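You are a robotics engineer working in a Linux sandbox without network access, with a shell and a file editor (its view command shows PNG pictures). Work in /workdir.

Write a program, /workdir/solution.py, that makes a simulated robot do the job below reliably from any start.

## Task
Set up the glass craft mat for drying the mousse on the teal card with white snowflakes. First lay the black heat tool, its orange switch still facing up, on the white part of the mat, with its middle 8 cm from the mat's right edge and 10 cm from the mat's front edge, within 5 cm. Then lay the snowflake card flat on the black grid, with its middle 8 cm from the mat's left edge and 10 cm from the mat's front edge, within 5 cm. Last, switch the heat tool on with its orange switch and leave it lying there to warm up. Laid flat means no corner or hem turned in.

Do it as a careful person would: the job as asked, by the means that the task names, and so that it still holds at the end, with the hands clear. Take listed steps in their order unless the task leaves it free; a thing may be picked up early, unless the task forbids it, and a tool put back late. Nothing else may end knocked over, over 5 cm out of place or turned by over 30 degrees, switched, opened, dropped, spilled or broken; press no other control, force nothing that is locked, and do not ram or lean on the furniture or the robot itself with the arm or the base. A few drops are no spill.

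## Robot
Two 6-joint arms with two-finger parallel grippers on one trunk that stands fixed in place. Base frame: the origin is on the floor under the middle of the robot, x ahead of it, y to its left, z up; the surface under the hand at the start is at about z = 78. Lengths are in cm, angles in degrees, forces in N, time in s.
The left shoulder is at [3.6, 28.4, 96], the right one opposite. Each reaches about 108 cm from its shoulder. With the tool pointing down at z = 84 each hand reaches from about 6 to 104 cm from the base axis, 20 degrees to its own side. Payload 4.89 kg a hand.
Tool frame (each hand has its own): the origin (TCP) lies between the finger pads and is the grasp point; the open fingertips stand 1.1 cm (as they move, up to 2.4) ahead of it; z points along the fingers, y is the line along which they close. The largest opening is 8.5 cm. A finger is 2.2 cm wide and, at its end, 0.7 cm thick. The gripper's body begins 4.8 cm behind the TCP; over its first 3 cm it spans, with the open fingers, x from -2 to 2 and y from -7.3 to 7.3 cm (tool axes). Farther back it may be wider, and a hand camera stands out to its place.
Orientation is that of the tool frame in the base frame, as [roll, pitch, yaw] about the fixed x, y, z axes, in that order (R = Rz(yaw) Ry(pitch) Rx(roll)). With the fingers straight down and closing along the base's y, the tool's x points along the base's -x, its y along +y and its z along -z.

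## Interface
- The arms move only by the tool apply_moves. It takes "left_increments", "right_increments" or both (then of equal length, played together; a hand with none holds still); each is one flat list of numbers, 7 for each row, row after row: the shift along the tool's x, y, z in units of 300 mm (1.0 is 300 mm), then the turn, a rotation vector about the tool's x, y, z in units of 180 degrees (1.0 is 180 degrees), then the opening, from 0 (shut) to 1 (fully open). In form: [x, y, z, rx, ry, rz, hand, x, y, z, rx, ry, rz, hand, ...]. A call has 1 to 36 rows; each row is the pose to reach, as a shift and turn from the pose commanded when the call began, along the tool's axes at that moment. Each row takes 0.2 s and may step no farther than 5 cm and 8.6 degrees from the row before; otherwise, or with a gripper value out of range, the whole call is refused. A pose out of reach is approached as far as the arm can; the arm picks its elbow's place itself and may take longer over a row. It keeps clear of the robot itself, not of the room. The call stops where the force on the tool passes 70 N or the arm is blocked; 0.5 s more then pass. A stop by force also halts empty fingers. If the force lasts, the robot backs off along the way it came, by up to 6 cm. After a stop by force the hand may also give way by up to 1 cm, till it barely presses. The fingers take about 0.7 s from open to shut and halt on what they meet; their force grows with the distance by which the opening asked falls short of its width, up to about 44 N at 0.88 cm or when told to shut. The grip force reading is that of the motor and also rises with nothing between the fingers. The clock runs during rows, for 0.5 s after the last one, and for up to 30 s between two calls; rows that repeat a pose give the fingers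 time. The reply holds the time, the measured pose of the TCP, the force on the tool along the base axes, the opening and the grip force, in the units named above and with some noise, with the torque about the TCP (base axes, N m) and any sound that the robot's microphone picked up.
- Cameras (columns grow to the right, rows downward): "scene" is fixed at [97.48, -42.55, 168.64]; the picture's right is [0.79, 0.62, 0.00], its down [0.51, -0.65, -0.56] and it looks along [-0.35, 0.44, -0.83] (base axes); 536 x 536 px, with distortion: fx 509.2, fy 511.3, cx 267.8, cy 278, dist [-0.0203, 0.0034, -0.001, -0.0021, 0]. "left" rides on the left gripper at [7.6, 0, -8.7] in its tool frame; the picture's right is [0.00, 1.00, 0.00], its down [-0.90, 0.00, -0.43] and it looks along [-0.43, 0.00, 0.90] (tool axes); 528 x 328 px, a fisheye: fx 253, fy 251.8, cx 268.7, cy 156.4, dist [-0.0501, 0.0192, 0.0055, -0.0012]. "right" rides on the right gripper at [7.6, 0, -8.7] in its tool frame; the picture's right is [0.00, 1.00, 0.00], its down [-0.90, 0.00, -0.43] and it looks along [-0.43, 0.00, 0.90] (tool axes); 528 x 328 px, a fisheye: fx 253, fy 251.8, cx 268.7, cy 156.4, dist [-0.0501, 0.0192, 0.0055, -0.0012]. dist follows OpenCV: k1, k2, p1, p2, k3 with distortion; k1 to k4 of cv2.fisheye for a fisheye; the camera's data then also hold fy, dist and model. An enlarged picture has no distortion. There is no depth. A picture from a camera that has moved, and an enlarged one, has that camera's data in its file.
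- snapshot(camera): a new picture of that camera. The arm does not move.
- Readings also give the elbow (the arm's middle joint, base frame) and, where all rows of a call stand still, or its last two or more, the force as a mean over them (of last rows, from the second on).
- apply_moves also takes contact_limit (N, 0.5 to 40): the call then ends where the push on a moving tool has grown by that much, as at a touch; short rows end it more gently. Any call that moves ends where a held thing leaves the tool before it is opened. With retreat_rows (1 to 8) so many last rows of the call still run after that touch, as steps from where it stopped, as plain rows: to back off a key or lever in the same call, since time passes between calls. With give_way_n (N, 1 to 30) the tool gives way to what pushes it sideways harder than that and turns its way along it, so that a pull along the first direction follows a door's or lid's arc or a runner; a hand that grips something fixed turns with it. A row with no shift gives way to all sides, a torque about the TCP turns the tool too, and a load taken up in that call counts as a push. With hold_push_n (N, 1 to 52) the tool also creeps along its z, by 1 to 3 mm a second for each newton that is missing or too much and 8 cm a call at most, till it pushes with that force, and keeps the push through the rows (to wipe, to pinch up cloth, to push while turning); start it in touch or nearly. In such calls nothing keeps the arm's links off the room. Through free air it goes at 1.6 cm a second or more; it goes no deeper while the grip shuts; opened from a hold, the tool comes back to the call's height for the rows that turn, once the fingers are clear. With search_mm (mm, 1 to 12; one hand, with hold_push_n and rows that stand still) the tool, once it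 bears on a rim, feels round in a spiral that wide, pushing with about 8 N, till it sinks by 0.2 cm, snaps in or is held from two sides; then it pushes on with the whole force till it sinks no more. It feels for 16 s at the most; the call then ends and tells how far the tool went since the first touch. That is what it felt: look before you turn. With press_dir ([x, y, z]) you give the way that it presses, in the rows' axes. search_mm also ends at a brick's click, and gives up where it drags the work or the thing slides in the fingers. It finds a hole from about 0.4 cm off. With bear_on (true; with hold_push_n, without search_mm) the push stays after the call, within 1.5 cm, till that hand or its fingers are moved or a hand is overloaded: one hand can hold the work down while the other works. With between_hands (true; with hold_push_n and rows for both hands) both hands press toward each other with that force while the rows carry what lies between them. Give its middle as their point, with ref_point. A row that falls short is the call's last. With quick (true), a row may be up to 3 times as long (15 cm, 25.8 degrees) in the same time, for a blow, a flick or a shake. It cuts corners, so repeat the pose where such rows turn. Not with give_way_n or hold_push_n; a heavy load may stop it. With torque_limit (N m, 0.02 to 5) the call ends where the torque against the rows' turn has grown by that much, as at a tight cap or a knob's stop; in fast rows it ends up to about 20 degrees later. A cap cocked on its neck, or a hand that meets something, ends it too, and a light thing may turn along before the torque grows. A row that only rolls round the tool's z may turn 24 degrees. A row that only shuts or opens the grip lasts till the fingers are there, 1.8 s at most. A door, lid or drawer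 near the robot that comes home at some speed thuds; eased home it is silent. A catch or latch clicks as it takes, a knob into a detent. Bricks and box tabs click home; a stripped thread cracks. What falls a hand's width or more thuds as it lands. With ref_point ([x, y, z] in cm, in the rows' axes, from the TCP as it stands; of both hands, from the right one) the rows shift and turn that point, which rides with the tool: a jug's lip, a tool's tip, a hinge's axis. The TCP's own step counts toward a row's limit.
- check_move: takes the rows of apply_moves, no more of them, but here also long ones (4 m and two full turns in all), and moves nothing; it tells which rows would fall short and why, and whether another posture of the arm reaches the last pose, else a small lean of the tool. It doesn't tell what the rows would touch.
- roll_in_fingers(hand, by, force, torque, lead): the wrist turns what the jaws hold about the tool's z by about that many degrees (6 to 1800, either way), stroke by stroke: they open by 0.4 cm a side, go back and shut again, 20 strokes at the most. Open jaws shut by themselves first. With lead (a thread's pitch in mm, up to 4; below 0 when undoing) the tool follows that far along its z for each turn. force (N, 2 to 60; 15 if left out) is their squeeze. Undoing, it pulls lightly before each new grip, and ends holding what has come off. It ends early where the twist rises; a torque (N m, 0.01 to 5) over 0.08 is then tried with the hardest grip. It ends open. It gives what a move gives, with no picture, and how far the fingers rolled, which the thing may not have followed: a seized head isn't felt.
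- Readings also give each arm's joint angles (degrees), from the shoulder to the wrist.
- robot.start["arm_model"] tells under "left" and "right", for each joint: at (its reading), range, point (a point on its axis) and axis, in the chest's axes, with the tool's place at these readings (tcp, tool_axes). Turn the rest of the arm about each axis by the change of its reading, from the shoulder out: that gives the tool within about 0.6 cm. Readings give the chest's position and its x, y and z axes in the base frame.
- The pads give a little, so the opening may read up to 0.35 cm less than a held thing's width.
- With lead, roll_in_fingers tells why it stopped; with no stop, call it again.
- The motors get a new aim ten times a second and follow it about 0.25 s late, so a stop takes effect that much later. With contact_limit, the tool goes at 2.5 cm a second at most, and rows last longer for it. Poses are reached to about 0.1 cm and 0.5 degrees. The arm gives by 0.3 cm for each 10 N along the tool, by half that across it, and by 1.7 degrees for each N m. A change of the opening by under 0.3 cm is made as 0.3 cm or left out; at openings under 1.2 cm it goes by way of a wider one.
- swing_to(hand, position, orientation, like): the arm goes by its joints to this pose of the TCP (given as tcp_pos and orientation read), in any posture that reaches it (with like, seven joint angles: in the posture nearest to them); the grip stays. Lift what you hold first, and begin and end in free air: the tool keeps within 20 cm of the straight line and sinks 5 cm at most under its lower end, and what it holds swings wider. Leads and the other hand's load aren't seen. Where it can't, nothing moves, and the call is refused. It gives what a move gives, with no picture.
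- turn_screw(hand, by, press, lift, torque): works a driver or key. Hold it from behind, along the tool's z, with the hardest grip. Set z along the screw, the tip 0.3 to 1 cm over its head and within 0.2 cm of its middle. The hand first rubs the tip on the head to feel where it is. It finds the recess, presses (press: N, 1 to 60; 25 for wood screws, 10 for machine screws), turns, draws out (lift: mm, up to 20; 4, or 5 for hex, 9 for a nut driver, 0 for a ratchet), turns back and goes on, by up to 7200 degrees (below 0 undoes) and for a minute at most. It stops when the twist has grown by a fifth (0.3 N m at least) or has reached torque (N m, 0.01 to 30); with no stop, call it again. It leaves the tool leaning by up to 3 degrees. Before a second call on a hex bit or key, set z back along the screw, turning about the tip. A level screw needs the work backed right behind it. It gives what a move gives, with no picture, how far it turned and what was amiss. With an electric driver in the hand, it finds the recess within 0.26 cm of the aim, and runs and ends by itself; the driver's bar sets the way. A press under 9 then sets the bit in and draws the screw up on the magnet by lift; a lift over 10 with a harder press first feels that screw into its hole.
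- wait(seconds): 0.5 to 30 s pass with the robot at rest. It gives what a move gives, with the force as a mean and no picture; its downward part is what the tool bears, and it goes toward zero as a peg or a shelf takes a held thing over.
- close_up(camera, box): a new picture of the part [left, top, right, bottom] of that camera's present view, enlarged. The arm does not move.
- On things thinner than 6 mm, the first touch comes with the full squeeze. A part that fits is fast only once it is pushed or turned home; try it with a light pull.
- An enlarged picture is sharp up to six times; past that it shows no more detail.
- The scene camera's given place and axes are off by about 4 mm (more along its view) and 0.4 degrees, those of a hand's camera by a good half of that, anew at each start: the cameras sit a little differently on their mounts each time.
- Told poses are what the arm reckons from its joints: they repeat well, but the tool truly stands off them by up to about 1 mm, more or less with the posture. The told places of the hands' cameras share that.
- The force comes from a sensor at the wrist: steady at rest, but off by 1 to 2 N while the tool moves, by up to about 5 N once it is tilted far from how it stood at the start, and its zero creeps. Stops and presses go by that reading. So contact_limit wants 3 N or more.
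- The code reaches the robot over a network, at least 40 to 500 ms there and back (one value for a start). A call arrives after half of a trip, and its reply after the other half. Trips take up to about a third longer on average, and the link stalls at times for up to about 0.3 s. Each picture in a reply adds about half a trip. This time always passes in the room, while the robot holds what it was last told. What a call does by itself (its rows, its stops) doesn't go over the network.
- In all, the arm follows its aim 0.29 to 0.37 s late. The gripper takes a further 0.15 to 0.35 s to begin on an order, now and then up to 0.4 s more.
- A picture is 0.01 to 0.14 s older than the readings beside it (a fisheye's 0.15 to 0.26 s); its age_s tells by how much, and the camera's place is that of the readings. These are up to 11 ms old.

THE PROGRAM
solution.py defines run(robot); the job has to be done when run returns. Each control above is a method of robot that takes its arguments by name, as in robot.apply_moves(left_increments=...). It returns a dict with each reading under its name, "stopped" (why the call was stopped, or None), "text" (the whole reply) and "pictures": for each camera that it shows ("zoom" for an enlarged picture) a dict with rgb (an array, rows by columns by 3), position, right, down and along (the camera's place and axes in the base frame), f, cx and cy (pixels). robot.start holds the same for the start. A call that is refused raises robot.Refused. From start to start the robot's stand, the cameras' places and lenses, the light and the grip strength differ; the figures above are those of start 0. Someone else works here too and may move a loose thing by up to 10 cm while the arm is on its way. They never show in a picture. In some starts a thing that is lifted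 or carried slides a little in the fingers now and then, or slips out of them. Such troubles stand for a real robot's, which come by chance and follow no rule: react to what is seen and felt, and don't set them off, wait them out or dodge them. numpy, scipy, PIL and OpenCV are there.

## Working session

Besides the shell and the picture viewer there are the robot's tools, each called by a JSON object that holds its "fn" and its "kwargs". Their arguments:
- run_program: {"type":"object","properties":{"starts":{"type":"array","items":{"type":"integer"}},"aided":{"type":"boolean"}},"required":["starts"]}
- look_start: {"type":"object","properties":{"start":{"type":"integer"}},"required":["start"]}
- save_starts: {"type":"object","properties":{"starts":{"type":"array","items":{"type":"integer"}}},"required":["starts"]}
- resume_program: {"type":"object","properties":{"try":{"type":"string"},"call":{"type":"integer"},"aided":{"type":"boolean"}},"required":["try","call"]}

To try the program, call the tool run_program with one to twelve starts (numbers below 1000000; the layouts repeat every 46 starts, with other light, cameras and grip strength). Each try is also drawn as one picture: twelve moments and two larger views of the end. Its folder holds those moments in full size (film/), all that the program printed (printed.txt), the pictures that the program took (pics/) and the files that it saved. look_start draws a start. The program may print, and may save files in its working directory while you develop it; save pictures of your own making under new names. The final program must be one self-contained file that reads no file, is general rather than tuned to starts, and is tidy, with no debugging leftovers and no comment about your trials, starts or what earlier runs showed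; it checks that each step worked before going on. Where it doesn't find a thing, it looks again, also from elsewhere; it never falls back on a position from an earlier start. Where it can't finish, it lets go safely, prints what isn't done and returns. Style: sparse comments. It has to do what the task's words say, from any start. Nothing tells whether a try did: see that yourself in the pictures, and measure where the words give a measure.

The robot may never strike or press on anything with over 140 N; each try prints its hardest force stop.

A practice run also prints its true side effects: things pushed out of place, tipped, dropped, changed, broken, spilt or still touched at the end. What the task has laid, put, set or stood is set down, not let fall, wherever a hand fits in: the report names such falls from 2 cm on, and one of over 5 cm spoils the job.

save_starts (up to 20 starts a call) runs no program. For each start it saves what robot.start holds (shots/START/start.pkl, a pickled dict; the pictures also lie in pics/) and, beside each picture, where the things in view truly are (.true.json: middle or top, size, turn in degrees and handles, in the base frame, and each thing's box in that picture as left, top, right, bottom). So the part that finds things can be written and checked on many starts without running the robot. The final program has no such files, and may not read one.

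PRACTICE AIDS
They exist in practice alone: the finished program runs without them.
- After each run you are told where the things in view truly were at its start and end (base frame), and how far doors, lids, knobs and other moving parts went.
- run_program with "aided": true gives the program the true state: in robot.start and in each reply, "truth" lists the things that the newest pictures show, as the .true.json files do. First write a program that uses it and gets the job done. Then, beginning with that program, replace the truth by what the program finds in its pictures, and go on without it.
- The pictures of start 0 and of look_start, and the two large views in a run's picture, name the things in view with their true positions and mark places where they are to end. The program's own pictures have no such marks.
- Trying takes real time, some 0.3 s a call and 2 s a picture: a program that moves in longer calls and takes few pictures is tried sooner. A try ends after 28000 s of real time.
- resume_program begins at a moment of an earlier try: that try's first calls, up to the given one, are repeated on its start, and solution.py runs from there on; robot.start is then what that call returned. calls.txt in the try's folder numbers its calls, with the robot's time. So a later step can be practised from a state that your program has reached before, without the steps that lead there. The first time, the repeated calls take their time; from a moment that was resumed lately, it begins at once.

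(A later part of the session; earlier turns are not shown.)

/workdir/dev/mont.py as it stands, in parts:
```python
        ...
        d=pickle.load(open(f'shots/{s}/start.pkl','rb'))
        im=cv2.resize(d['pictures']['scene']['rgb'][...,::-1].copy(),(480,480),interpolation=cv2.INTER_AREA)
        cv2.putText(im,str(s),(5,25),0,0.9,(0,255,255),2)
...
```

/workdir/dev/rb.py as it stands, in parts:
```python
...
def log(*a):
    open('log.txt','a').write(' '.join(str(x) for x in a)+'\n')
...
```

{"fn": "run_program", "kwargs": {"starts": [3,4,6,7,8,9,10,11,12,13], "aided": true}}

```text
start 3: the program ran to its end; ended at 45 s after 41 calls; force stops 0; side effects: none; picture: runs/008_start3/film.png
truly, at the start (base frame, cm): heat tool middle [76.7, -8.0, 81.3], turned 48.0 degrees; white mixing field top [78.5, -25.6, 78.7], turned -87.0 degrees; teal snowflake card middle [83.1, 4.7, 78.7], its own corners [[74.4, 5.9, 78.7], [84.1, -4.1, 78.8], [91.9, 3.5, 78.7], [82.1, 13.5, 78.7]], 100% lying open; black grid top [76.1, 21.3, 78.7], turned -87.0 degrees; heat tool switch middle [74.4, -10.6, 84.1], turned to -0.0 degrees (shut 0.0, open 14.0); craft spatula middle [53.4, -11.4, 78.6], turned 3.0 degrees; plain teal card middle [69.8, 38.0, 78.0], its own corners [[63.6, 44.3, 78.0], [65.3, 30.4, 78.0], [76.0, 31.7, 78.0], [74.3, 45.6, 78.0]], 100% lying open
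truly, at the end (base frame, cm): heat tool middle [78.8, -23.1, 81.3], turned -2.0 degrees; white mixing field top [78.5, -25.6, 78.7], turned -87.0 degrees; teal snowflake card middle [76.6, 20.8, 78.7], its own corners [[69.8, 15.1, 78.7], [83.8, 15.7, 78.7], [83.3, 26.5, 78.7], [69.4, 25.9, 78.7]], 100% lying open; black grid top [76.1, 21.3, 78.7], turned -87.0 degrees; heat tool switch middle [75.3, -23.1, 84.1], turned to 0.0 degrees (shut 0.0, open 14.0); wire stand middle [79.8, -27.7, 81.1], turned to 0.0 degrees (shut 0.0, open 65.0); right tape strip middle [81.1, -13.2, 78.9], turned -87.0 degrees; pearl mousse jar middle [91.2, -17.0, 80.2], turned -12.0 degrees; heat tool cord middle [73.5, -40.4, 78.8]; snowflake stencil middle [80.1, -5.7, 78.7], turned -81.0 degrees; far tape strip middle [88.7, -3.1, 78.9], turned -87.0 degrees; pearl jar lid middle [99.5, -25.3, 79.4], turned -87.0 degrees; left tape strip middle [76.5, 0.1, 78.9], turned -87.0 degrees; glass craft mat middle [85.6, -0.7, 78.3], turned -87.0 degrees; craft spatula middle [53.4, -11.4, 78.6], turned 3.0 degrees; plain teal card middle [69.8, 38.0, 78.0], its own corners [[63.6, 44.3, 78.0], [65.3, 30.4, 78.0], [76.0, 31.7, 78.0], [74.3, 45.6, 78.0]], 100% lying open
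truly, parts that move: heat tool switch turns from 0 (shut) to 14 (open) degrees: -0 at the start, -0 to -0 on the way, 0 at the end; wire stand turns from 0 (shut) to 65 (open) degrees: 0 at the start, 0 to 0 on the way, 0 at the end

start 4: the program ran to its end; ended at 46 s after 41 calls; force stops 0; side effects: none; picture: runs/008_start4/film.png
truly, at the start (base frame, cm): heat tool middle [75.4, -4.2, 81.3], turned 49.0 degrees; white mixing field top [77.4, -21.8, 78.7], turned -86.0 degrees; teal snowflake card middle [81.6, 8.6, 78.7], its own corners [[72.8, 9.7, 78.7], [82.8, -0.2, 78.8], [90.4, 7.5, 78.7], [80.4, 17.4, 78.7]], 100% lying open; black grid top [74.4, 25.1, 78.7], turned -86.0 degrees; heat tool switch middle [73.1, -6.8, 84.1], turned to -0.0 degrees (shut 0.0, open 14.0); craft spatula middle [52.1, -7.9, 78.6], turned 4.0 degrees; plain teal card middle [67.8, 41.7, 78.0], its own corners [[61.5, 47.9, 78.0], [63.3, 34.0, 78.0], [74.0, 35.5, 78.0], [72.2, 49.4, 78.0]], 100% lying open
truly, at the end (base frame, cm): heat tool middle [77.6, -19.3, 81.3], turned -1.0 degrees; white mixing field top [77.4, -21.8, 78.7], turned -86.0 degrees; teal snowflake card middle [74.6, 24.6, 78.7], its own corners [[67.9, 18.8, 78.7], [81.9, 19.6, 78.7], [81.3, 30.3, 78.7], [67.3, 29.6, 78.7]], 100% lying open; black grid top [74.4, 25.1, 78.7], turned -86.0 degrees; heat tool switch middle [74.1, -19.4, 84.1], turned to -0.0 degrees (shut 0.0, open 14.0); wire stand middle [78.7, -23.9, 81.1], turned to 0.0 degrees (shut 0.0, open 65.0); right tape strip middle [79.9, -9.3, 78.9], turned -86.0 degrees; pearl mousse jar middle [90.0, -13.0, 80.2], turned -11.0 degrees; heat tool cord middle [72.8, -36.7, 78.8]; snowflake stencil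 middle [78.8, -1.8, 78.7], turned -80.0 degrees; far tape strip middle [87.3, 0.9, 78.9], turned -86.0 degrees; pearl jar lid middle [98.4, -21.1, 79.4], turned -86.0 degrees; left tape strip middle [75.1, 3.9, 78.9], turned -86.0 degrees; glass craft mat middle [84.1, 3.3, 78.3], turned -86.0 degrees; craft spatula middle [52.1, -7.9, 78.6], turned 4.0 degrees; plain teal card middle [67.8, 41.7, 78.0], its own corners [[61.5, 47.9, 78.0], [63.3, 34.0, 78.0], [74.0, 35.5, 78.0], [72.2, 49.4, 78.0]], 100% lying open
truly, parts that move: heat tool switch turns from 0 (shut) to 14 (open) degrees: -0 at the start, -0 to -0 on the way, -0 at the end; wire stand turns from 0 (shut) to 65 (open) degrees: 0 at the start, 0 to 0 on the way, 0 at the end

start 6: the program ran to its end; ended at 47 s after 41 calls; force stops 0; side effects: none; picture: runs/008_start6/film.png
truly, at the start (base frame, cm): heat tool middle [78.3, -9.2, 81.3], turned 49.0 degrees; white mixing field top [80.4, -26.8, 78.7], turned -86.0 degrees; teal snowflake card middle [84.4, 3.6, 78.7], its own corners [[75.7, 4.7, 78.7], [85.7, -5.1, 78.8], [93.2, 2.6, 78.7], [83.2, 12.4, 78.7]], 100% lying open; black grid top [77.1, 20.1, 78.7], turned -86.0 degrees; heat tool switch middle [76.0, -11.8, 84.1], turned to -0.0 degrees (shut 0.0, open 14.0); craft spatula middle [55.0, -13.0, 78.6], turned 4.0 degrees
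truly, at the end (base frame, cm): heat tool middle [80.6, -24.3, 81.3], turned -1.0 degrees; white mixing field top [80.4, -26.8, 78.7], turned -86.0 degrees; teal snowflake card middle [77.5, 19.6, 78.7], its own corners [[71.0, 13.7, 78.7], [84.9, 14.7, 78.7], [84.1, 25.5, 78.7], [70.1, 24.4, 78.7]], 100% lying open; black grid top [77.1, 20.1, 78.7], turned -86.0 degrees; heat tool switch middle [77.1, -24.3, 84.1], turned to 0.0 degrees (shut 0.0, open 14.0); wire stand middle [81.6, -28.8, 81.1], turned to 0.0 degrees (shut 0.0, open 65.0); right tape strip middle [82.8, -14.3, 78.9], turned -86.0 degrees; pearl mousse jar middle [92.9, -17.9, 80.2], turned -11.0 degrees; heat tool cord middle [75.7, -41.7, 78.8]; snowflake stencil middle [81.7, -6.8, 78.7], turned -79.0 degrees; far tape strip middle [90.2, -4.1, 78.9], turned -86.0 degrees; pearl jar lid middle [101.4, -26.0, 79.4], turned -86.0 degrees; left tape strip middle [77.9, -1.0, 78.9], turned -86.0 degrees; glass craft mat middle [87.0, -1.7, 78.3], turned -86.0 degrees; craft spatula middle [55.0, -13.0, 78.6], turned 4.0 degrees; plain teal card middle [70.4, 36.7, 78.0], its own corners [[64.1, 42.9, 78.0], [66.1, 29.0, 78.0], [76.8, 30.5, 78.0], [74.8, 44.4, 78.0]], 100% lying open
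truly, parts that move: heat tool switch turns from 0 (shut) to 14 (open) degrees: -0 at the start, -0 to -0 on the way, 0 at the end; wire stand turns from 0 (shut) to 65 (open) degrees: 0 at the start, 0 to 0 on the way, 0 at the end

start 7: the program ran to its end; ended at 58 s after 41 calls; force stops 0; side effects: none; picture: runs/008_start7/film.png
truly, at the start (base frame, cm): heat tool middle [77.0, -7.7, 81.3], turned 49.0 degrees; white mixing field top [78.9, -25.3, 78.7], turned -87.0 degrees; teal snowflake card middle [83.3, 5.1, 78.7], its own corners [[74.5, 6.2, 78.7], [84.4, -3.7, 78.8], [92.0, 3.9, 78.7], [82.1, 13.8, 78.7]], 100% lying open; black grid top [76.1, 21.6, 78.7], turned -87.0 degrees; heat tool switch middle [74.7, -10.3, 84.1], turned to -0.0 degrees (shut 0.0, open 14.0); craft spatula middle [53.7, -11.3, 78.6], turned 3.0 degrees
truly, at the end (base frame, cm): heat tool middle [79.2, -22.7, 81.3], turned -2.0 degrees; white mixing field top [78.9, -25.3, 78.7], turned -87.0 degrees; teal snowflake card middle [76.9, 21.2, 78.7], its own corners [[70.1, 15.5, 78.7], [84.1, 16.1, 78.7], [83.7, 26.9, 78.7], [69.7, 26.3, 78.7]], 100% lying open; black grid top [76.1, 21.6, 78.7], turned -87.0 degrees; heat tool switch middle [75.7, -22.6, 84.1], turned to 0.0 degrees (shut 0.0, open 14.0); wire stand middle [80.2, -27.3, 81.3], turned to 0.0 degrees (shut 0.0, open 65.0); right tape strip middle [81.4, -12.9, 78.9], turned -87.0 degrees; pearl mousse jar middle [91.5, -16.5, 80.2], turned -12.0 degrees; heat tool cord middle [74.1, -40.1, 78.8]; snowflake stencil middle [80.4, -5.4, 78.7], turned -80.0 degrees; far tape strip middle [88.9, -2.7, 78.9], turned -87.0 degrees; pearl jar lid middle [99.9, -24.7, 79.4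], turned -87.0 degrees; left tape strip middle [76.7, 0.4, 78.9], turned -87.0 degrees; glass craft mat middle [85.8, -0.3, 78.3], turned -87.0 degrees; craft spatula middle [53.7, -11.3, 78.6], turned 3.0 degrees; plain teal card middle [69.6, 38.2, 78.0], its own corners [[63.3, 44.5, 78.0], [65.1, 30.6, 78.0], [75.8, 32.0, 78.0], [74.0, 45.9, 78.0]], 100% lying open
truly, parts that move: heat tool switch turns from 0 (shut) to 14 (open) degrees: -0 at the start, -0 to -0 on the way, 0 at the end; wire stand turns from 0 (shut) to 65 (open) degrees: 0 at the start, 0 to 0 on the way, 0 at the end

start 8: the program ran to its end; ended at 53 s after 41 calls; force stops 0; side effects: none; picture: runs/008_start8/film.png
truly, at the start (base frame, cm): heat tool middle [72.3, -17.2, 81.3], turned 39.0 degrees; white mixing field top [71.1, -34.9, 78.7], turned -97.0 degrees; teal snowflake card middle [80.8, -5.8, 78.7], its own corners [[72.3, -3.1, 78.7], [80.3, -14.6, 78.8], [89.2, -8.4, 78.7], [81.2, 3.1, 78.7]], 100% lying open; black grid top [76.6, 11.8, 78.7], turned -97.0 degrees; heat tool switch middle [69.6, -19.4, 84.1], turned to -0.0 degrees (shut 0.0, open 14.0); wire stand middle [76.1, -20.0, 81.3], turned to 0.0 degrees (shut 0.0, open 65.0); heat tool cord middle [69.8, -50.3, 78.8]; right tape strip middle [75.8, -23.1, 78.9], turned -97.0 degrees; craft spatula middle [48.7, -16.6, 78.6], turned -7.0 degrees; snowflake stencil middle [76.1, -15.5, 78.7], turned -90.0 degrees; pearl mousse jar middle [85.1, -28.5, 80.2], turned -22.0 degrees
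truly, at the end (base frame, cm): heat tool middle [71.8, -32.4, 81.3], turned -12.0 degrees; white mixing field top [71.1, -34.9, 78.7], turned -97.0 degrees; teal snowflake card middle [78.2, 11.6, 78.7], its own corners [[70.4, 7.3, 78.7], [84.3, 5.2, 78.7], [85.9, 15.9, 78.7], [72.0, 18.0, 78.7]], 100% lying open; black grid top [76.6, 11.8, 78.7], turned -97.0 degrees; heat tool switch middle [68.4, -31.6, 84.1], turned to 0.0 degrees (shut 0.0, open 14.0); wire stand middle [72.0, -37.1, 81.3], turned to 0.0 degrees (shut 0.0, open 65.0); right tape strip middle [75.8, -23.1, 78.9], turned -97.0 degrees; pearl mousse jar middle [85.1, -28.5, 80.2], turned -22.0 degrees; heat tool cord middle [63.8, -48.6, 78.8]; snowflake stencil middle [76.1, -15.5, 78.7], turned -90.0 degrees; far tape strip middle [84.9, -14.4, 78.9], turned -97.0 degrees; pearl jar lid middle [91.9, -38.1, 79.4], turned -97.0 degrees; left tape strip middle [73.5, -9.1, 78.9], turned -97.0 degrees; glass craft mat middle [82.3, -11.5, 78.3], turned -97.0 degrees; craft spatula middle [48.7, -16.6, 78.6], turned -7.0 degrees; plain teal card middle [73.2, 29.3, 78.0], its own corners [[68.1, 36.6, 78.0], [67.5, 22.6, 78.0], [78.2, 22.0, 78.0], [78.9, 36.0, 78.0]], 100% lying open
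truly, parts that move: heat tool switch turns from 0 (shut) to 14 (open) degrees: -0 at the start, -0 to -0 on the way, 0 at the end; wire stand turns from 0 (shut) to 65 (open) degrees: 0 at the start, 0 to 0 on the way, 0 at the end

start 9: the program ran to its end; ended at 53 s after 41 calls; force stops 0; side effects: none; picture: runs/008_start9/film.png
truly, at the start (base frame, cm): heat tool middle [70.6, -13.2, 81.3], turned 46.0 degrees; white mixing field top [71.8, -30.9, 78.7], turned -89.0 degrees; teal snowflake card middle [77.5, -0.7, 78.7], its own corners [[68.8, 0.8, 78.7], [78.2, -9.5, 78.8], [86.2, -2.3, 78.7], [76.8, 8.1, 78.7]], 100% lying open; black grid top [71.1, 16.1, 78.7], turned -89.0 degrees; heat tool switch middle [68.2, -15.7, 84.1], turned to -0.0 degrees (shut 0.0, open 14.0); plain teal card middle [65.3, 33.0, 78.0], its own corners [[59.3, 39.5, 78.0], [60.5, 25.6, 78.0], [71.3, 26.5, 78.0], [70.1, 40.4, 78.0]], 100% lying open; craft spatula middle [47.2, -15.8, 78.6], turned 1.0 degrees; left tape strip middle [70.7, -5.1, 78.9], turned -89.0 degrees; white card middle [78.8, 33.7, 78.0], its own corners [[73.9, 41.1, 78.0], [72.9, 27.1, 78.0], [83.7, 26.4, 78.0], [84.7, 40.3, 78.0]], 100% lying open
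truly, at the end (base frame, cm): heat tool middle [72.2, -28.4, 81.3], turned -4.0 degrees; white mixing field top [71.8, -30.9, 78.7], turned -89.0 degrees; teal snowflake card middle [71.4, 15.6, 78.7], its own corners [[64.4, 10.1, 78.7], [78.4, 10.2, 78.7], [78.4, 21.0, 78.7], [64.4, 20.9, 78.7]], 100% lying open; black grid top [71.1, 16.1, 78.7], turned -89.0 degrees; heat tool switch middle [68.7, -28.3, 84.1], turned to 0.0 degrees (shut 0.0, open 14.0); wire stand middle [73.1, -33.0, 81.1], turned to 0.0 degrees (shut 0.0, open 65.0); right tape strip middle [74.9, -18.6, 78.9], turned -89.0 degrees; pearl mousse jar middle [84.8, -22.7, 80.2], turned -14.0 degrees; heat tool cord middle [66.3, -45.5, 78.8]; snowflake stencil middle [74.2, -11.0, 78.7], turned -83.0 degrees; far tape strip middle [82.8, -8.7, 78.9], turned -89.0 degrees; pearl jar lid middle [92.8, -31.3, 79.4], turned -89.0 degrees; left tape strip middle [70.7, -5.1, 78.9], turned -89.0 degrees; glass craft mat middle [79.8, -6.2, 78.3], turned -89.0 degrees; craft spatula middle [47.2, -15.8, 78.6], turned 1.0 degrees; plain teal card middle [65.3, 33.0, 78.0], its own corners [[59.3, 39.5, 78.0], [60.5, 25.6, 78.0], [71.3, 26.5, 78.0], [70.1, 40.4, 78.0]], 100% lying open
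truly, parts that move: heat tool switch turns from 0 (shut) to 14 (open) degrees: -0 at the start, -0 to -0 on the way, 0 at the end; wire stand turns from 0 (shut) to 65 (open) degrees: 0 at the start, 0 to 0 on the way, 0 at the end

start 10: the program ran to its end; ended at 47 s after 41 calls; force stops 0; side effects: none; picture: runs/008_start10/film.png
truly, at the start (base frame, cm): heat tool middle [77.5, -17.6, 81.3], turned 41.0 degrees; white mixing field top [77.0, -35.3, 78.7], turned -95.0 degrees; teal snowflake card middle [85.5, -5.8, 78.7], its own corners [[77.0, -3.5, 78.7], [85.4, -14.7, 78.8], [94.1, -8.2, 78.7], [85.6, 3.0, 78.7]], 100% lying open; black grid top [80.7, 11.5, 78.7], turned -95.0 degrees; heat tool switch middle [74.9, -19.9, 84.1], turned to -0.0 degrees (shut 0.0, open 14.0); craft spatula middle [54.0, -17.9, 78.6], turned -5.0 degrees
truly, at the end (base frame, cm): heat tool middle [77.7, -32.9, 81.3], turned -10.0 degrees; white mixing field top [77.0, -35.3, 78.7], turned -95.0 degrees; teal snowflake card middle [85.5, -5.8, 78.7], its own corners [[77.0, -3.5, 78.7], [85.4, -14.7, 78.8], [94.1, -8.2, 78.7], [85.6, 3.0, 78.7]], 100% lying open; black grid top [80.7, 11.5, 78.7], turned -95.0 degrees; heat tool switch middle [74.2, -32.4, 84.1], turned to -0.0 degrees (shut 0.0, open 14.0); wire stand middle [78.0, -37.6, 81.1], turned to 0.0 degrees (shut 0.0, open 65.0); right tape strip middle [81.2, -23.3, 78.9], turned -95.0 degrees; pearl mousse jar middle [90.7, -28.4, 80.2], turned -20.0 degrees; heat tool cord middle [70.1, -49.3, 78.8]; snowflake stencil middle [81.3, -15.8, 78.7], turned -88.0 degrees; far tape strip middle [90.1, -14.3, 78.9], turned -95.0 degrees; pearl jar lid middle [97.9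, -37.7, 79.4], turned -95.0 degrees; left tape strip middle [78.4, -9.5, 78.9], turned -95.0 degrees; glass craft mat middle [87.3, -11.5, 78.3], turned -95.0 degrees; craft spatula middle [54.0, -17.9, 78.6], turned -5.0 degrees; heat tool plug middle [77.5, -67.5, 82.8], turned -95.0 degrees
truly, parts that move: heat tool switch turns from 0 (shut) to 14 (open) degrees: -0 at the start, -0 to -0 on the way, -0 at the end; wire stand turns from 0 (shut) to 65 (open) degrees: 0 at the start, 0 to 0 on the way, 0 at the end

start 11: the program ran to its end; ended at 61 s after 41 calls; force stops 0; side effects: none; picture: runs/008_start11/film.png
truly, at the start (base frame, cm): heat tool middle [73.1, -18.7, 81.3], turned 40.0 degrees; white mixing field top [72.3, -36.4, 78.7], turned -96.0 degrees; teal snowflake card middle [81.4, -7.1, 78.7], its own corners [[72.9, -4.6, 78.7], [81.1, -16.0, 78.8], [89.9, -9.7, 78.7], [81.7, 1.7, 78.7]], 100% lying open; black grid top [77.0, 10.3, 78.7], turned -96.0 degrees; heat tool switch middle [70.5, -21.0, 84.1], turned to -0.0 degrees (shut 0.0, open 14.0); plain teal card middle [73.2, 27.8, 78.0], its own corners [[68.0, 35.0, 78.0], [67.6, 21.0, 78.0], [78.4, 20.6, 78.0], [78.8, 34.6, 78.0]], 100% lying open; heat tool cord middle [71.2, -51.8, 78.8]; white card middle [86.7, 26.9, 78.0], its own corners [[82.7, 34.8, 78.0], [80.1, 21.1, 78.0], [90.7, 19.1, 78.0], [93.3, 32.8, 78.0]], 100% lying open; craft spatula middle [49.6, -18.6, 78.6], turned -6.0 degrees; wire stand middle [77.0, -21.5, 81.3], turned to 0.0 degrees (shut 0.0, open 65.0); heat tool plug middle [72.0, -68.6, 82.8], turned -96.0 degrees; right tape strip middle [76.7, -24.5, 78.9], turned -96.0 degrees
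truly, at the end (base frame, cm): heat tool middle [73.0, -34.1, 81.3], turned -12.0 degrees; white mixing field top [72.3, -36.4, 78.7], turned -96.0 degrees; teal snowflake card middle [80.0, 9.1, 78.7], its own corners [[72.2, 5.1, 78.7], [86.0, 2.6, 78.7], [87.9, 13.2, 78.7], [74.1, 15.7, 78.7]], 100% lying open; black grid top [77.0, 10.3, 78.7], turned -96.0 degrees; heat tool switch middle [69.6, -33.5, 84.1], turned to 0.0 degrees (shut 0.0, open 14.0); wire stand middle [73.2, -38.8, 81.1], turned to 0.0 degrees (shut 0.0, open 65.0); right tape strip middle [76.7, -24.5, 78.9], turned -96.0 degrees; pearl mousse jar middle [86.1, -29.8, 80.2], turned -21.0 degrees; heat tool cord middle [65.1, -50.2, 78.8]; snowflake stencil middle [76.9, -17.0, 78.7], turned -89.0 degrees; far tape strip middle [85.7, -15.7, 78.9], turned -96.0 degrees; pearl jar lid middle [93.1, -39.2, 79.4], turned -96.0 degrees; left tape strip middle [74.2, -10.6, 78.9], turned -96.0 degrees; glass craft mat middle [83.0, -12.8, 78.3], turned -96.0 degrees; craft spatula middle [49.6, -18.6, 78.6], turned -6.0 degrees; plain teal card middle [73.2, 27.8, 78.0], its own corners [[68.0, 35.0, 78.0], [67.6, 21.0, 78.0], [78.4, 20.6, 78.0], [78.8, 34.6, 78.0]], 100% lying open
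truly, parts that move: heat tool switch turns from 0 (shut) to 14 (open) degrees: -0 at the start, -0 to -0 on the way, 0 at the end; wire stand turns from 0 (shut) to 65 (open) degrees: 0 at the start, 0 to 0 on the way, 0 at the end

start 12: the program ran to its end; ended at 57 s after 41 calls; force stops 0; side effects: none; picture: runs/008_start12/film.png
truly, at the start (base frame, cm): heat tool middle [75.5, -3.2, 81.3], turned 49.0 degrees; white mixing field top [77.6, -20.9, 78.7], turned -86.0 degrees; teal snowflake card middle [81.7, 9.6, 78.7], its own corners [[72.9, 10.6, 78.7], [82.9, 0.8, 78.8], [90.4, 8.5, 78.7], [80.4, 18.3, 78.7]], 100% lying open; black grid top [74.3, 26.0, 78.7], turned -86.0 degrees; heat tool switch middle [73.2, -5.9, 84.1], turned to -0.0 degrees (shut 0.0, open 14.0); left tape strip middle [75.1, 4.9, 78.9], turned -86.0 degrees; craft spatula middle [52.2, -7.1, 78.6], turned 4.0 degrees; plain teal card middle [67.7, 42.6, 78.0], its own corners [[61.3, 48.8, 78.0], [63.3, 34.9, 78.0], [74.0, 36.4, 78.0], [72.0, 50.3, 78.0]], 100% lying open
truly, at the end (base frame, cm): heat tool middle [77.7, -18.3, 81.3], turned -1.0 degrees; white mixing field top [77.6, -20.8, 78.7], turned -86.0 degrees; teal snowflake card middle [74.8, 25.5, 78.7], its own corners [[68.2, 19.7, 78.7], [82.1, 20.5, 78.7], [81.4, 31.3, 78.7], [67.5, 30.4, 78.7]], 100% lying open; black grid top [74.3, 26.0, 78.7], turned -86.0 degrees; heat tool switch middle [74.2, -18.0, 84.1], turned to 0.0 degrees (shut 0.0, open 14.0); wire stand middle [78.8, -22.8, 81.6], turned to -0.0 degrees (shut 0.0, open 65.0); right tape strip middle [80.0, -8.4, 78.9], turned -86.0 degrees; pearl mousse jar middle [90.1, -12.0, 80.2], turned -11.0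 degrees; heat tool cord middle [72.1, -33.9, 79.0]; snowflake stencil middle [78.9, -0.9, 78.7], turned -80.0 degrees; far tape strip middle [87.4, 1.9, 78.9], turned -86.0 degrees; pearl jar lid middle [98.6, -20.1, 79.4], turned -86.0 degrees; left tape strip middle [75.1, 4.9, 78.9], turned -86.0 degrees; glass craft mat middle [84.2, 4.3, 78.3], turned -86.0 degrees; craft spatula middle [52.2, -7.1, 78.6], turned 4.0 degrees; plain teal card middle [67.7, 42.6, 78.0], its own corners [[61.3, 48.8, 78.0], [63.3, 34.9, 78.0], [74.0, 36.4, 78.0], [72.0, 50.3, 78.0]], 100% lying open
truly, parts that move: heat tool switch turns from 0 (shut) to 14 (open) degrees: -0 at the start, -0 to -0 on the way, 0 at the end; wire stand turns from 0 (shut) to 65 (open) degrees: 0 at the start, 0 to 0 on the way, -0 at the end

start 13: the program ran to its end; ended at 51 s after 41 calls; force stops 0; side effects: none; picture: runs/008_start13/film.png
truly, at the start (base frame, cm): heat tool middle [70.6, -9.1, 81.3], turned 48.0 degrees; white mixing field top [72.3, -26.7, 78.7], turned -87.0 degrees; teal snowflake card middle [77.0, 3.6, 78.7], its own corners [[68.3, 4.9, 78.7], [78.1, -5.2, 78.8], [85.8, 2.4, 78.7], [76.0, 12.4, 78.7]], 100% lying open; black grid top [70.1, 20.2, 78.7], turned -87.0 degrees; heat tool switch middle [68.3, -11.7, 84.1], turned to -0.0 degrees (shut 0.0, open 14.0); craft spatula middle [47.3, -12.4, 78.6], turned 3.0 degrees; wire stand middle [74.8, -11.2, 81.3], turned to 0.0 degrees (shut 0.0, open 65.0); plain teal card middle [63.7, 36.9, 78.0], its own corners [[57.5, 43.3, 78.0], [59.2, 29.4, 78.0], [69.9, 30.6, 78.0], [68.3, 44.5, 78.0]], 100% lying open; right tape strip middle [75.0, -14.3, 78.9], turned -87.0 degrees
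truly, at the end (base frame, cm): heat tool middle [72.7, -24.3, 81.3], turned -2.0 degrees; white mixing field top [72.3, -26.7, 78.7], turned -87.0 degrees; teal snowflake card middle [70.3, 19.8, 78.7], its own corners [[63.6, 14.0, 78.7], [77.6, 14.8, 78.7], [77.0, 25.6, 78.7], [63.0, 24.8, 78.7]], 100% lying open; black grid top [70.1, 20.2, 78.7], turned -87.0 degrees; heat tool switch middle [69.2, -24.3, 84.1], turned to -0.0 degrees (shut 0.0, open 14.0); wire stand middle [73.7, -28.9, 81.1], turned to 0.0 degrees (shut 0.0, open 65.0); right tape strip middle [75.0, -14.3, 78.9], turned -87.0 degrees; pearl mousse jar middle [85.1, -18.1, 80.2], turned -12.0 degrees; heat tool cord middle [67.5, -41.5, 78.8]; snowflake stencil middle [74.1, -6.8, 78.7], turned -81.0 degrees; far tape strip middle [82.6, -4.2, 78.9], turned -87.0 degrees; pearl jar lid middle [93.4, -26.4, 79.4], turned -87.0 degrees; left tape strip middle [70.4, -0.9, 78.9], turned -87.0 degrees; glass craft mat middle [79.5, -1.7, 78.3], turned -87.0 degrees; craft spatula middle [47.3, -12.4, 78.6], turned 3.0 degrees; plain teal card middle [63.7, 36.9, 78.0], its own corners [[57.5, 43.3, 78.0], [59.2, 29.4, 78.0], [69.9, 30.6, 78.0], [68.3, 44.5, 78.0]], 100% lying open
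truly, parts that move: heat tool switch turns from 0 (shut) to 14 (open) degrees: -0 at the start, -0 to -0 on the way, -0 at the end; wire stand turns from 0 (shut) to 65 (open) degrees: 0 at the start, 0 to 0 on the way, 0 at the end
```

```bash
cd /workdir; for s in 10 11 8 3; do echo == $s; grep -E "^left|SLIP" runs/008_start$s/log.txt | tail -n 5 | head -4| cut -c1-200; done; grep -h MOVED runs/008_start*/log.txt | grep -vE "released|card done" | cut -c1-150; for s in 12 7; do grep -A1 -E "^right" runs/008_start$s/log.txt | sed -n 8,22p | cut -c1-170; done
```

```text
== 10
left [85.5 -5.8 82. ] -> [80.11, -3.36, 84.54] [179.9, 0.3, 134.2] F [0.3, -0.4, -0.1] w 6.83 0.0  33.5 {}
left [85.5 -5.8 79. ] -> [80.11, -3.34, 81.58] [179.9, 0.2, 134.2] F [-0.2, 0.3, 0.3] w 6.83 0.1  36.2 {}
left [81.5  10.93 79.  ] -> [74.09, 12.63, 80.34] [-179.7, 0.4, -178.0] F [1.9, -3.1, 5.5] w 6.86 1.9  40.5 {}
left [81.5  10.93 95.  ] -> [73.92, 12.71, 94.83] [-179.8, 0.3, -178.0] F [0.4, -0.1, -0.3] w 6.83 0.1  42.0 {}
== 11
left [81.4 -7.1 82. ] -> [79.96, -5.07, 82.58] [-180.0, 0.3, 129.5] F [0.3, 0.4, 0.4] w 6.83 0.1  45.2 {}
left [81.4 -7.1 79. ] -> [80.01, -5.04, 80.46] [-180.0, 0.3, 129.5] F [0.4, 0.3, 1.5] w 6.83 0.0 stopped in row 9 (left hand): the force on the tool changed by as much 47.9 {}
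left [77.6   9.75 80.46] -> [77.61, 9.73, 80.46] [179.9, 0.0, 173.9] F [0.5, -0.5, 3.1] w 6.89 1.1  51.9 {}
left [77.6   9.75 95.  ] -> [77.63, 9.73, 94.89] [179.9, 0.0, 173.9] F [-0.3, 0.3, 0.1] w 6.83 0.1  53.7 {}
== 8
left [80.8 -5.8 82. ] -> [79.81, -5.37, 82.34] [179.8, 0.2, 126.3] F [0.1, -0.3, 0.2] w 6.84 0.0  38.1 {}
left [80.8 -5.8 79. ] -> [79.82, -5.39, 80.46] [179.9, 0.2, 126.3] F [0.2, -0.3, 0.8] w 6.84 0.0 stopped in row 9 (left hand): the force on the tool changed by as much 40.5 {}
left [77.21 11.15 80.46] -> [77.23, 11.19, 80.44] [180.0, 0.1, 173.2] F [0.8, -1.3, 3.2] w 6.88 0.4  44.8 {}
left [77.21 11.15 95.  ] -> [77.24, 11.16, 94.77] [180.0, 0.0, 173.2] F [0.2, -0.2, -0.5] w 6.84 0.0  46.6 {}
== 3
left [83.1  4.7 82. ] -> [83.13, 4.73, 82.04] [179.8, 0.1, 134.4] F [-0.5, -0.6, 0.6] w 6.84 0.1  32.2 {}
left [83.1  4.7 79. ] -> [83.14, 4.71, 80.52] [179.9, 0.1, 134.4] F [-0.2, 0.1, 2.0] w 6.84 0.7 stopped in row 7 (left hand): the force on the tool changed by as much 34.2 {}
left [76.52 20.81 80.52] -> [76.56, 20.82, 80.48] [180.0, 0.1, -177.2] F [-0.4, -0.5, 3.6] w 6.84 0.4  38.4 {}
left [76.52 20.81 95.  ] -> [76.54, 20.84, 94.91] [180.0, 0.1, -177.3] F [0.1, 0.0, 0.5] w 6.84 0.0  39.9 {}
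--
right [70.8  -5.37 83.9 ] -> [70.79, -5.34, 83.89] [-179.8, 0.0, 179.1] F [0.3, -0.5, -3.0] w 5.16 37.3  18.5 {}
    {'name': 'heat tool', 'centre': [73.3, -5.4, 83.5], 'yaw': -1.0, 'tilt': 4}
--
right [ 72.28 -18.49  83.9 ] -> [72.34, -18.46, 83.9] [-179.8, 0.0, 179.1] F [0.3, 1.0, -2.5] w 5.16 36.4  21.7 {}
    {'name': 'heat tool', 'centre': [74.8, -18.5, 83.5], 'yaw': -1.0, 'tilt': 4}
--
right [ 75.27 -18.28  83.9 ] -> [75.27, -18.28, 83.85] [179.9, 0.0, 179.1] F [-0.3, 0.2, -2.1] w 5.16 36.6  23.7 {}
    {'name': 'heat tool', 'centre': [77.8, -18.3, 83.5], 'yaw': -1.0, 'tilt': 4}
--
right [ 75.27 -18.28  81.2 ] -> [75.3, -18.27, 81.91] [-179.9, 0.5, 179.0] F [0.1, 0.5, -0.6] w 5.16 36.6 stopped in row 7 (right hand): the force on the tool changed by 
right [ 75.3  -18.27  81.91] -> [75.3, -18.28, 81.94] [179.7, 0.1, 179.0] F [0.1, 0.1, 0.5] w 6.8 0.0  28.4 {}
right [ 75.3  -18.27  91.  ] -> [75.34, -18.29, 90.98] [-179.9, -0.1, 179.0] F [0.1, 0.6, 0.6] w 6.8 0.2  29.9 {}
MOVED released heat tool [75.5 -3.2 81.3] [ 77.7 -18.3  81.3] -1.0 4 None
--
--
right [72.3  -9.82 83.9 ] -> [72.33, -9.79, 83.94] [-179.8, -0.1, 178.1] F [0.2, -0.3, -2.7] w 5.15 28.9  20.1 {}
    {'name': 'heat tool', 'centre': [74.9, -9.9, 84.1], 'yaw': -2.0, 'tilt': 1}
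--
right [ 73.62 -22.8   83.9 ] -> [73.64, -22.82, 83.91] [-179.8, -0.1, 178.1] F [-0.6, 0.8, -2.6] w 5.15 28.8  23.3 {}
    {'name': 'heat tool', 'centre': [76.2, -22.9, 83.6], 'yaw': -2.0, 'tilt': 4}
--
right [ 76.62 -22.64  83.9 ] -> [76.58, -22.65, 83.87] [-179.8, -0.1, 178.1] F [-0.7, 0.2, -2.6] w 5.15 28.6  25.3 {}
    {'name': 'heat tool', 'centre': [79.2, -22.8, 83.6], 'yaw': -2.0, 'tilt': 4}
--
right [ 76.62 -22.64  81.2 ] -> [76.57, -22.6, 81.55] [-179.8, 0.8, 178.0] F [-0.4, 0.5, -1.7] w 5.15 29.2 stopped in row 7 (right hand): the force on the tool changed by
right [ 76.57 -22.6   81.55] -> [76.6, -22.61, 81.56] [-179.8, 0.0, 178.0] F [-0.2, 0.6, 0.4] w 6.8 0.1  30.0 {}
right [ 76.57 -22.6   91.  ] -> [76.67, -22.69, 91.03] [-179.8, 0.1, 178.0] F [-0.4, 0.3, -0.5] w 6.8 0.1  31.6 {}
MOVED released heat tool [77.  -7.7 81.3] [ 79.2 -22.7  81.3] -2.0 0 None
--
```

```bash
cd /workdir; cat > dev/view0.py <<'E'
import numpy as np, cv2, json
def unit(a): return np.array([np.cos(np.radians(a)),np.sin(np.radians(a))])
def load(png):
    d=json.load(open(png[:-4]+'.json')); d['rgb']=cv2.imread(png)[...,::-1].copy(); return d
class View:
    def __init__(s,pic):
        s.pic=pic; s.rgb=pic['rgb']; s.pos=np.array(pic['position'],float); s.axes=np.array([pic['right'],pic['down'],pic['along']],float)
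    def project(s,P):
        p=s.pic; c=(np.asarray(P,float)-s.pos)@s.axes.T
        z=np.maximum(c[...,2],1e-3); x=c[...,0]/z; y=c[...,1]/z; r2=x*x+y*y
        m=p.get('model')
        if m=='fisheye':
            k=p['dist']; r=np.sqrt(r2)+1e-9; t=np.arctan(r); t2=t*t
            g=t*(1+t2*(k[0]+t2*(k[1]+t2*(k[2]+t2*k[3]))))/r; x,y=x*g,y*g
        elif m:
            k1,k2,p1,p2,k3=p['dist']; g=1+r2*(k1+r2*(k2+r2*k3))
            x,y=x*g+2*p1*x*y+p2*(r2+2*x*x),y*g+p1*(r2+2*y*y)+2*p2*x*y
        return np.stack([p['f']*x+p['cx'],p.get('fy',p['f'])*y+p['cy']],-1).astype(np.float32)
    def ortho(s,c,yaw,z,ha,hb,res):
        a=np.arange(-ha,ha,res); b=np.arange(-hb,hb,res); A,B=np.meshgrid(a,-b)
        P=np.array(c)+A[...,None]*unit(yaw)+B[...,None]*unit(yaw+90)
        uv=s.project(np.dstack([P,np.full(A.shape,z)]))
        return cv2.remap(s.rgb,uv[...,0],uv[...,1],cv2.INTER_CUBIC)
E
cat > dev/g.py <<'E'
import sys; sys.path.insert(0,'dev')
from view0 import *
P='runs/004_start0/pics/'
ims=[]
for f,z in [(P+'004_zoom.png',81.3),(P+'004_zoom.png',83.5),(P+'008_zoom.png',84.45)]:
    im=View(load(f)).ortho([74.4,-8.6],45,z,17,9,0.025)
    im=(255*(im/255.)**0.6).astype(np.uint8)[...,::-1].copy()
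    for a in range(-16,17,2):
        x=int((a+17)/0.025); cv2.line(im,(x,0),(x,im.shape[0]),(0,255,0),1); cv2.putText(im,str(a),(x+2,215),0,0.5,(0,0,255),1)
    for b in range(-8,9,2):
        y=int((9-b)/0.025); cv2.line(im,(0,y),(im.shape[1],y),(0,255,0),1); cv2.putText(im,str(b),(2,y-2),0,0.5,(0,0,255),1)
    ims.append(im[200:] if z<84 else im[200:500])
cv2.imwrite('dev/a.png',np.vstack(ims))
E
python3 dev/g.py
```

```text
(no output)
```

View /workdir/dev/a.png

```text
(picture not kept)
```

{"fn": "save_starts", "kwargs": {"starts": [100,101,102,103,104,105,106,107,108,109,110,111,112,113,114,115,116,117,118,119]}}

```text
shots/100: start.pkl, pics/000_scene.true.json, pics/000_right.true.json, pics/000_left.true.json
shots/101: start.pkl, pics/000_scene.true.json, pics/000_right.true.json, pics/000_left.true.json
shots/102: start.pkl, pics/000_scene.true.json, pics/000_right.true.json, pics/000_left.true.json
shots/103: start.pkl, pics/000_scene.true.json, pics/000_right.true.json, pics/000_left.true.json
shots/104: start.pkl, pics/000_scene.true.json, pics/000_right.true.json, pics/000_left.true.json
shots/105: start.pkl, pics/000_scene.true.json, pics/000_right.true.json, pics/000_left.true.json
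shots/106: start.pkl, pics/000_scene.true.json, pics/000_right.true.json, pics/000_left.true.json
shots/107: start.pkl, pics/000_scene.true.json, pics/000_right.true.json, pics/000_left.true.json
shots/108: start.pkl, pics/000_scene.true.json, pics/000_right.true.json, pics/000_left.true.json
shots/109: start.pkl, pics/000_scene.true.json, pics/000_right.true.json, pics/000_left.true.json
shots/110: start.pkl, pics/000_scene.true.json, pics/000_right.true.json, pics/000_left.true.json
shots/111: start.pkl, pics/000_scene.true.json, pics/000_right.true.json, pics/000_left.true.json
shots/112: start.pkl, pics/000_scene.true.json, pics/000_right.true.json, pics/000_left.true.json
shots/113: start.pkl, pics/000_scene.true.json, pics/000_right.true.json, pics/000_left.true.json
shots/114: start.pkl, pics/000_scene.true.json, pics/000_right.true.json, pics/000_left.true.json
shots/115: start.pkl, pics/000_scene.true.json, pics/000_right.true.json, pics/000_left.true.json
shots/116: start.pkl, pics/000_scene.true.json, pics/000_right.true.json, pics/000_left.true.json
shots/117: start.pkl, pics/000_scene.true.json, pics/000_right.true.json, pics/000_left.true.json
shots/118: start.pkl, pics/000_scene.true.json, pics/000_right.true.json, pics/000_left.true.json
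shots/119: start.pkl, pics/000_scene.true.json, pics/000_right.true.json, pics/000_left.true.json
```

{"fn": "save_starts", "kwargs": {"starts": [36,37,38,39,40,41,42,43,44,45,120,121,122,123,124,125,126,127,128,129]}}

```text
shots/36: start.pkl, pics/000_scene.true.json, pics/000_right.true.json, pics/000_left.true.json
shots/37: start.pkl, pics/000_scene.true.json, pics/000_right.true.json, pics/000_left.true.json
shots/38: start.pkl, pics/000_scene.true.json, pics/000_right.true.json, pics/000_left.true.json
shots/39: start.pkl, pics/000_scene.true.json, pics/000_right.true.json, pics/000_left.true.json
shots/40: start.pkl, pics/000_scene.true.json, pics/000_right.true.json, pics/000_left.true.json
shots/41: start.pkl, pics/000_scene.true.json, pics/000_right.true.json, pics/000_left.true.json
shots/42: start.pkl, pics/000_scene.true.json, pics/000_right.true.json, pics/000_left.true.json
shots/43: start.pkl, pics/000_scene.true.json, pics/000_right.true.json, pics/000_left.true.json
shots/44: start.pkl, pics/000_scene.true.json, pics/000_right.true.json, pics/000_left.true.json
shots/45: start.pkl, pics/000_scene.true.json, pics/000_right.true.json, pics/000_left.true.json
shots/120: start.pkl, pics/000_scene.true.json, pics/000_right.true.json, pics/000_left.true.json
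shots/121: start.pkl, pics/000_scene.true.json, pics/000_right.true.json, pics/000_left.true.json
shots/122: start.pkl, pics/000_scene.true.json, pics/000_right.true.json, pics/000_left.true.json
shots/123: start.pkl, pics/000_scene.true.json, pics/000_right.true.json, pics/000_left.true.json
shots/124: start.pkl, pics/000_scene.true.json, pics/000_right.true.json, pics/000_left.true.json
shots/125: start.pkl, pics/000_scene.true.json, pics/000_right.true.json, pics/000_left.true.json
shots/126: start.pkl, pics/000_scene.true.json, pics/000_right.true.json, pics/000_left.true.json
shots/127: start.pkl, pics/000_scene.true.json, pics/000_right.true.json, pics/000_left.true.json
shots/128: start.pkl, pics/000_scene.true.json, pics/000_right.true.json, pics/000_left.true.json
shots/129: start.pkl, pics/000_scene.true.json, pics/000_right.true.json, pics/000_left.true.json
```

```bash
cd /workdir; ls shots | wc -l; cat > dev/data.py <<'E'
import json,pickle,numpy as np,os,cv2
def unit(a): return np.array([np.cos(np.radians(a)),np.sin(np.radians(a))])
STARTS=sorted(int(s) for s in os.listdir('/workdir/shots'))
def start(s):
    T={}
    for c in ['scene','left','right']:
        for t in json.load(open(f'/workdir/shots/{s}/pics/000_{c}.true.json'))['things']: T[t['name']]=t
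    d=pickle.load(open(f'/workdir/shots/{s}/start.pkl','rb'))
    W=np.array(T['white mixing field']['top'][:2]);G=np.array(T['black grid']['top'][:2]); u=(G-W)/np.linalg.norm(G-W)
    ya=np.degrees(np.arctan2(-u[0],u[1]))
    T['mat']=(W+8.33*unit(ya)+24.55*unit(ya+90),ya)
    return d,T
def load(png):
    d=json.load(open(png[:-4]+'.json')); d['rgb']=cv2.imread(png)[...,::-1].copy(); return d
def mont(ims,cols):
    ims=list(ims)
    while len(ims)%cols: ims.append(np.zeros_like(ims[0]))
    return np.vstack([np.hstack(ims[i:i+cols]) for i in range(0,len(ims),cols)])
E
cat > dev/g.py <<'E'
import sys; sys.path.insert(0,'dev')
from view0 import View
from data import *
rows={k:[] for k in['wood','white','black','switch','teal']}
info=[]
for s in STARTS:
    d,T=start(s); c,ya=T['mat']
    h=T['heat tool']; info.append((s,*np.round([(np.array(h['centre'][:2])-c)@unit(ya),(np.array(h['centre'][:2])-c)@unit(ya+90),h['yaw']-ya],0),h['foot_top_z'][0],round(c[0]),round(c[1]),round(ya)))
    for cam in['left','right']:
        v=View(d['pictures'][cam])
        def col(P,w=1):
            u=v.project(np.array(P)).round().astype(int); return np.median(v.rgb[u[1]-w:u[1]+w+1,u[0]-w:u[0]+w+1].reshape(-1,3),0)
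        m=lambda a,b,z=78.7:[*(c+a*unit(ya)+b*unit(ya+90)),z]
        rows['wood'].append(col(m(-24,8,78),3)); 
        if cam=='right': rows['white'].append(col(m(-12,-22),2)); 
        else: rows['black'].append(col(m(-12,18),2)); rows['teal'].append(col(m(-13.7,39.5,78),3))
        if cam=='right': rows['switch'].append(col([*(np.array(h['centre'][:2])-4.1*unit(h['yaw'])),84.5],0))
print(set(i[1:5] for i in info)); print('mat x',min(i[5] for i in info),max(i[5] for i in info),'y',min(i[6] for i in info),max(i[6] for i in info),'yaw',min(i[7] for i in info),max(i[7] for i in info))
for k,r in rows.items():
    r=np.array(r,float); hsv=cv2.cvtColor((r/255).astype(np.float32)[None],cv2.COLOR_RGB2HSV)[0]
    q=lambda x:np.round(np.percentile(x,[0,10,50,90,100]),2)
    print(k,'H',q(hsv[:,0]),'S',q(hsv[:,1]),'V',q(hsv[:,2]),'lnR/B',q(np.log((r[:,0]+10)/(r[:,2]+10))),'lnR/G',q(np.log((r[:,0]+10)/(r[:,1]+10))))
ims=[]
for s in STARTS[::3][:20]:
    d,T=start(s); im=d['pictures']['right' if len(ims)%2 else 'left']['rgb'][...,::-1].copy(); cv2.putText(im,str(s),(5,25),0,0.9,(0,255,255),2); ims.append(cv2.resize(im,None,fx=.75,fy=.75,interpolation=cv2.INTER_AREA))
cv2.imwrite('dev/a.png',mont(ims,4))
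E
python3 dev/g.py
```

```text
76
{(np.float64(-9.0), np.float64(-7.0), np.float64(45.0), 78.7), (np.float64(-9.0), np.float64(-7.0), np.float64(46.0), 78.7)}
mat x 79 88 y -16 4 yaw -7 6
wood H [25.85 30.92 35.69 41.37 53.68] S [0.15 0.19 0.26 0.33 0.37] V [0.37 0.49 0.59 0.68 0.79] lnR/B [0.15 0.2  0.28 0.36 0.44] lnR/G [0.02 0.07 0.11 0.15 0.21]
white H [  0.     8.9   38.95 300.   337.5 ] S [0.01 0.01 0.04 0.09 0.13] V [0.53 0.62 0.72 0.83 0.98] lnR/B [-0.11 -0.03  0.02  0.08  0.13] lnR/G [-0.07 -0.02  0.02  0.04  0.09]
black H [  0.    0.  187.5 240.  330. ] S [0.   0.03 0.06 0.12 0.18] V [0.09 0.11 0.14 0.17 0.21] lnR/B [-0.14 -0.09 -0.01  0.07  0.15] lnR/G [-0.11 -0.05  0.    0.03  0.1 ]
switch H [19.   21.6  23.72 25.27 28.33] S [0.31 0.46 0.57 0.65 0.73] V [0.44 0.54 0.65 0.79 0.89] lnR/B [0.35 0.57 0.77 0.94 1.17] lnR/G [0.2  0.31 0.39 0.49 0.52]
teal H [167.14 171.8  176.84 180.   210.  ] S [0.06 0.47 0.5  0.53 0.56] V [0.14 0.48 0.55 0.63 0.71] lnR/B [-0.74 -0.67 -0.59 -0.52 -0.04] lnR/G [-0.7  -0.69 -0.62 -0.57 -0.02]
```

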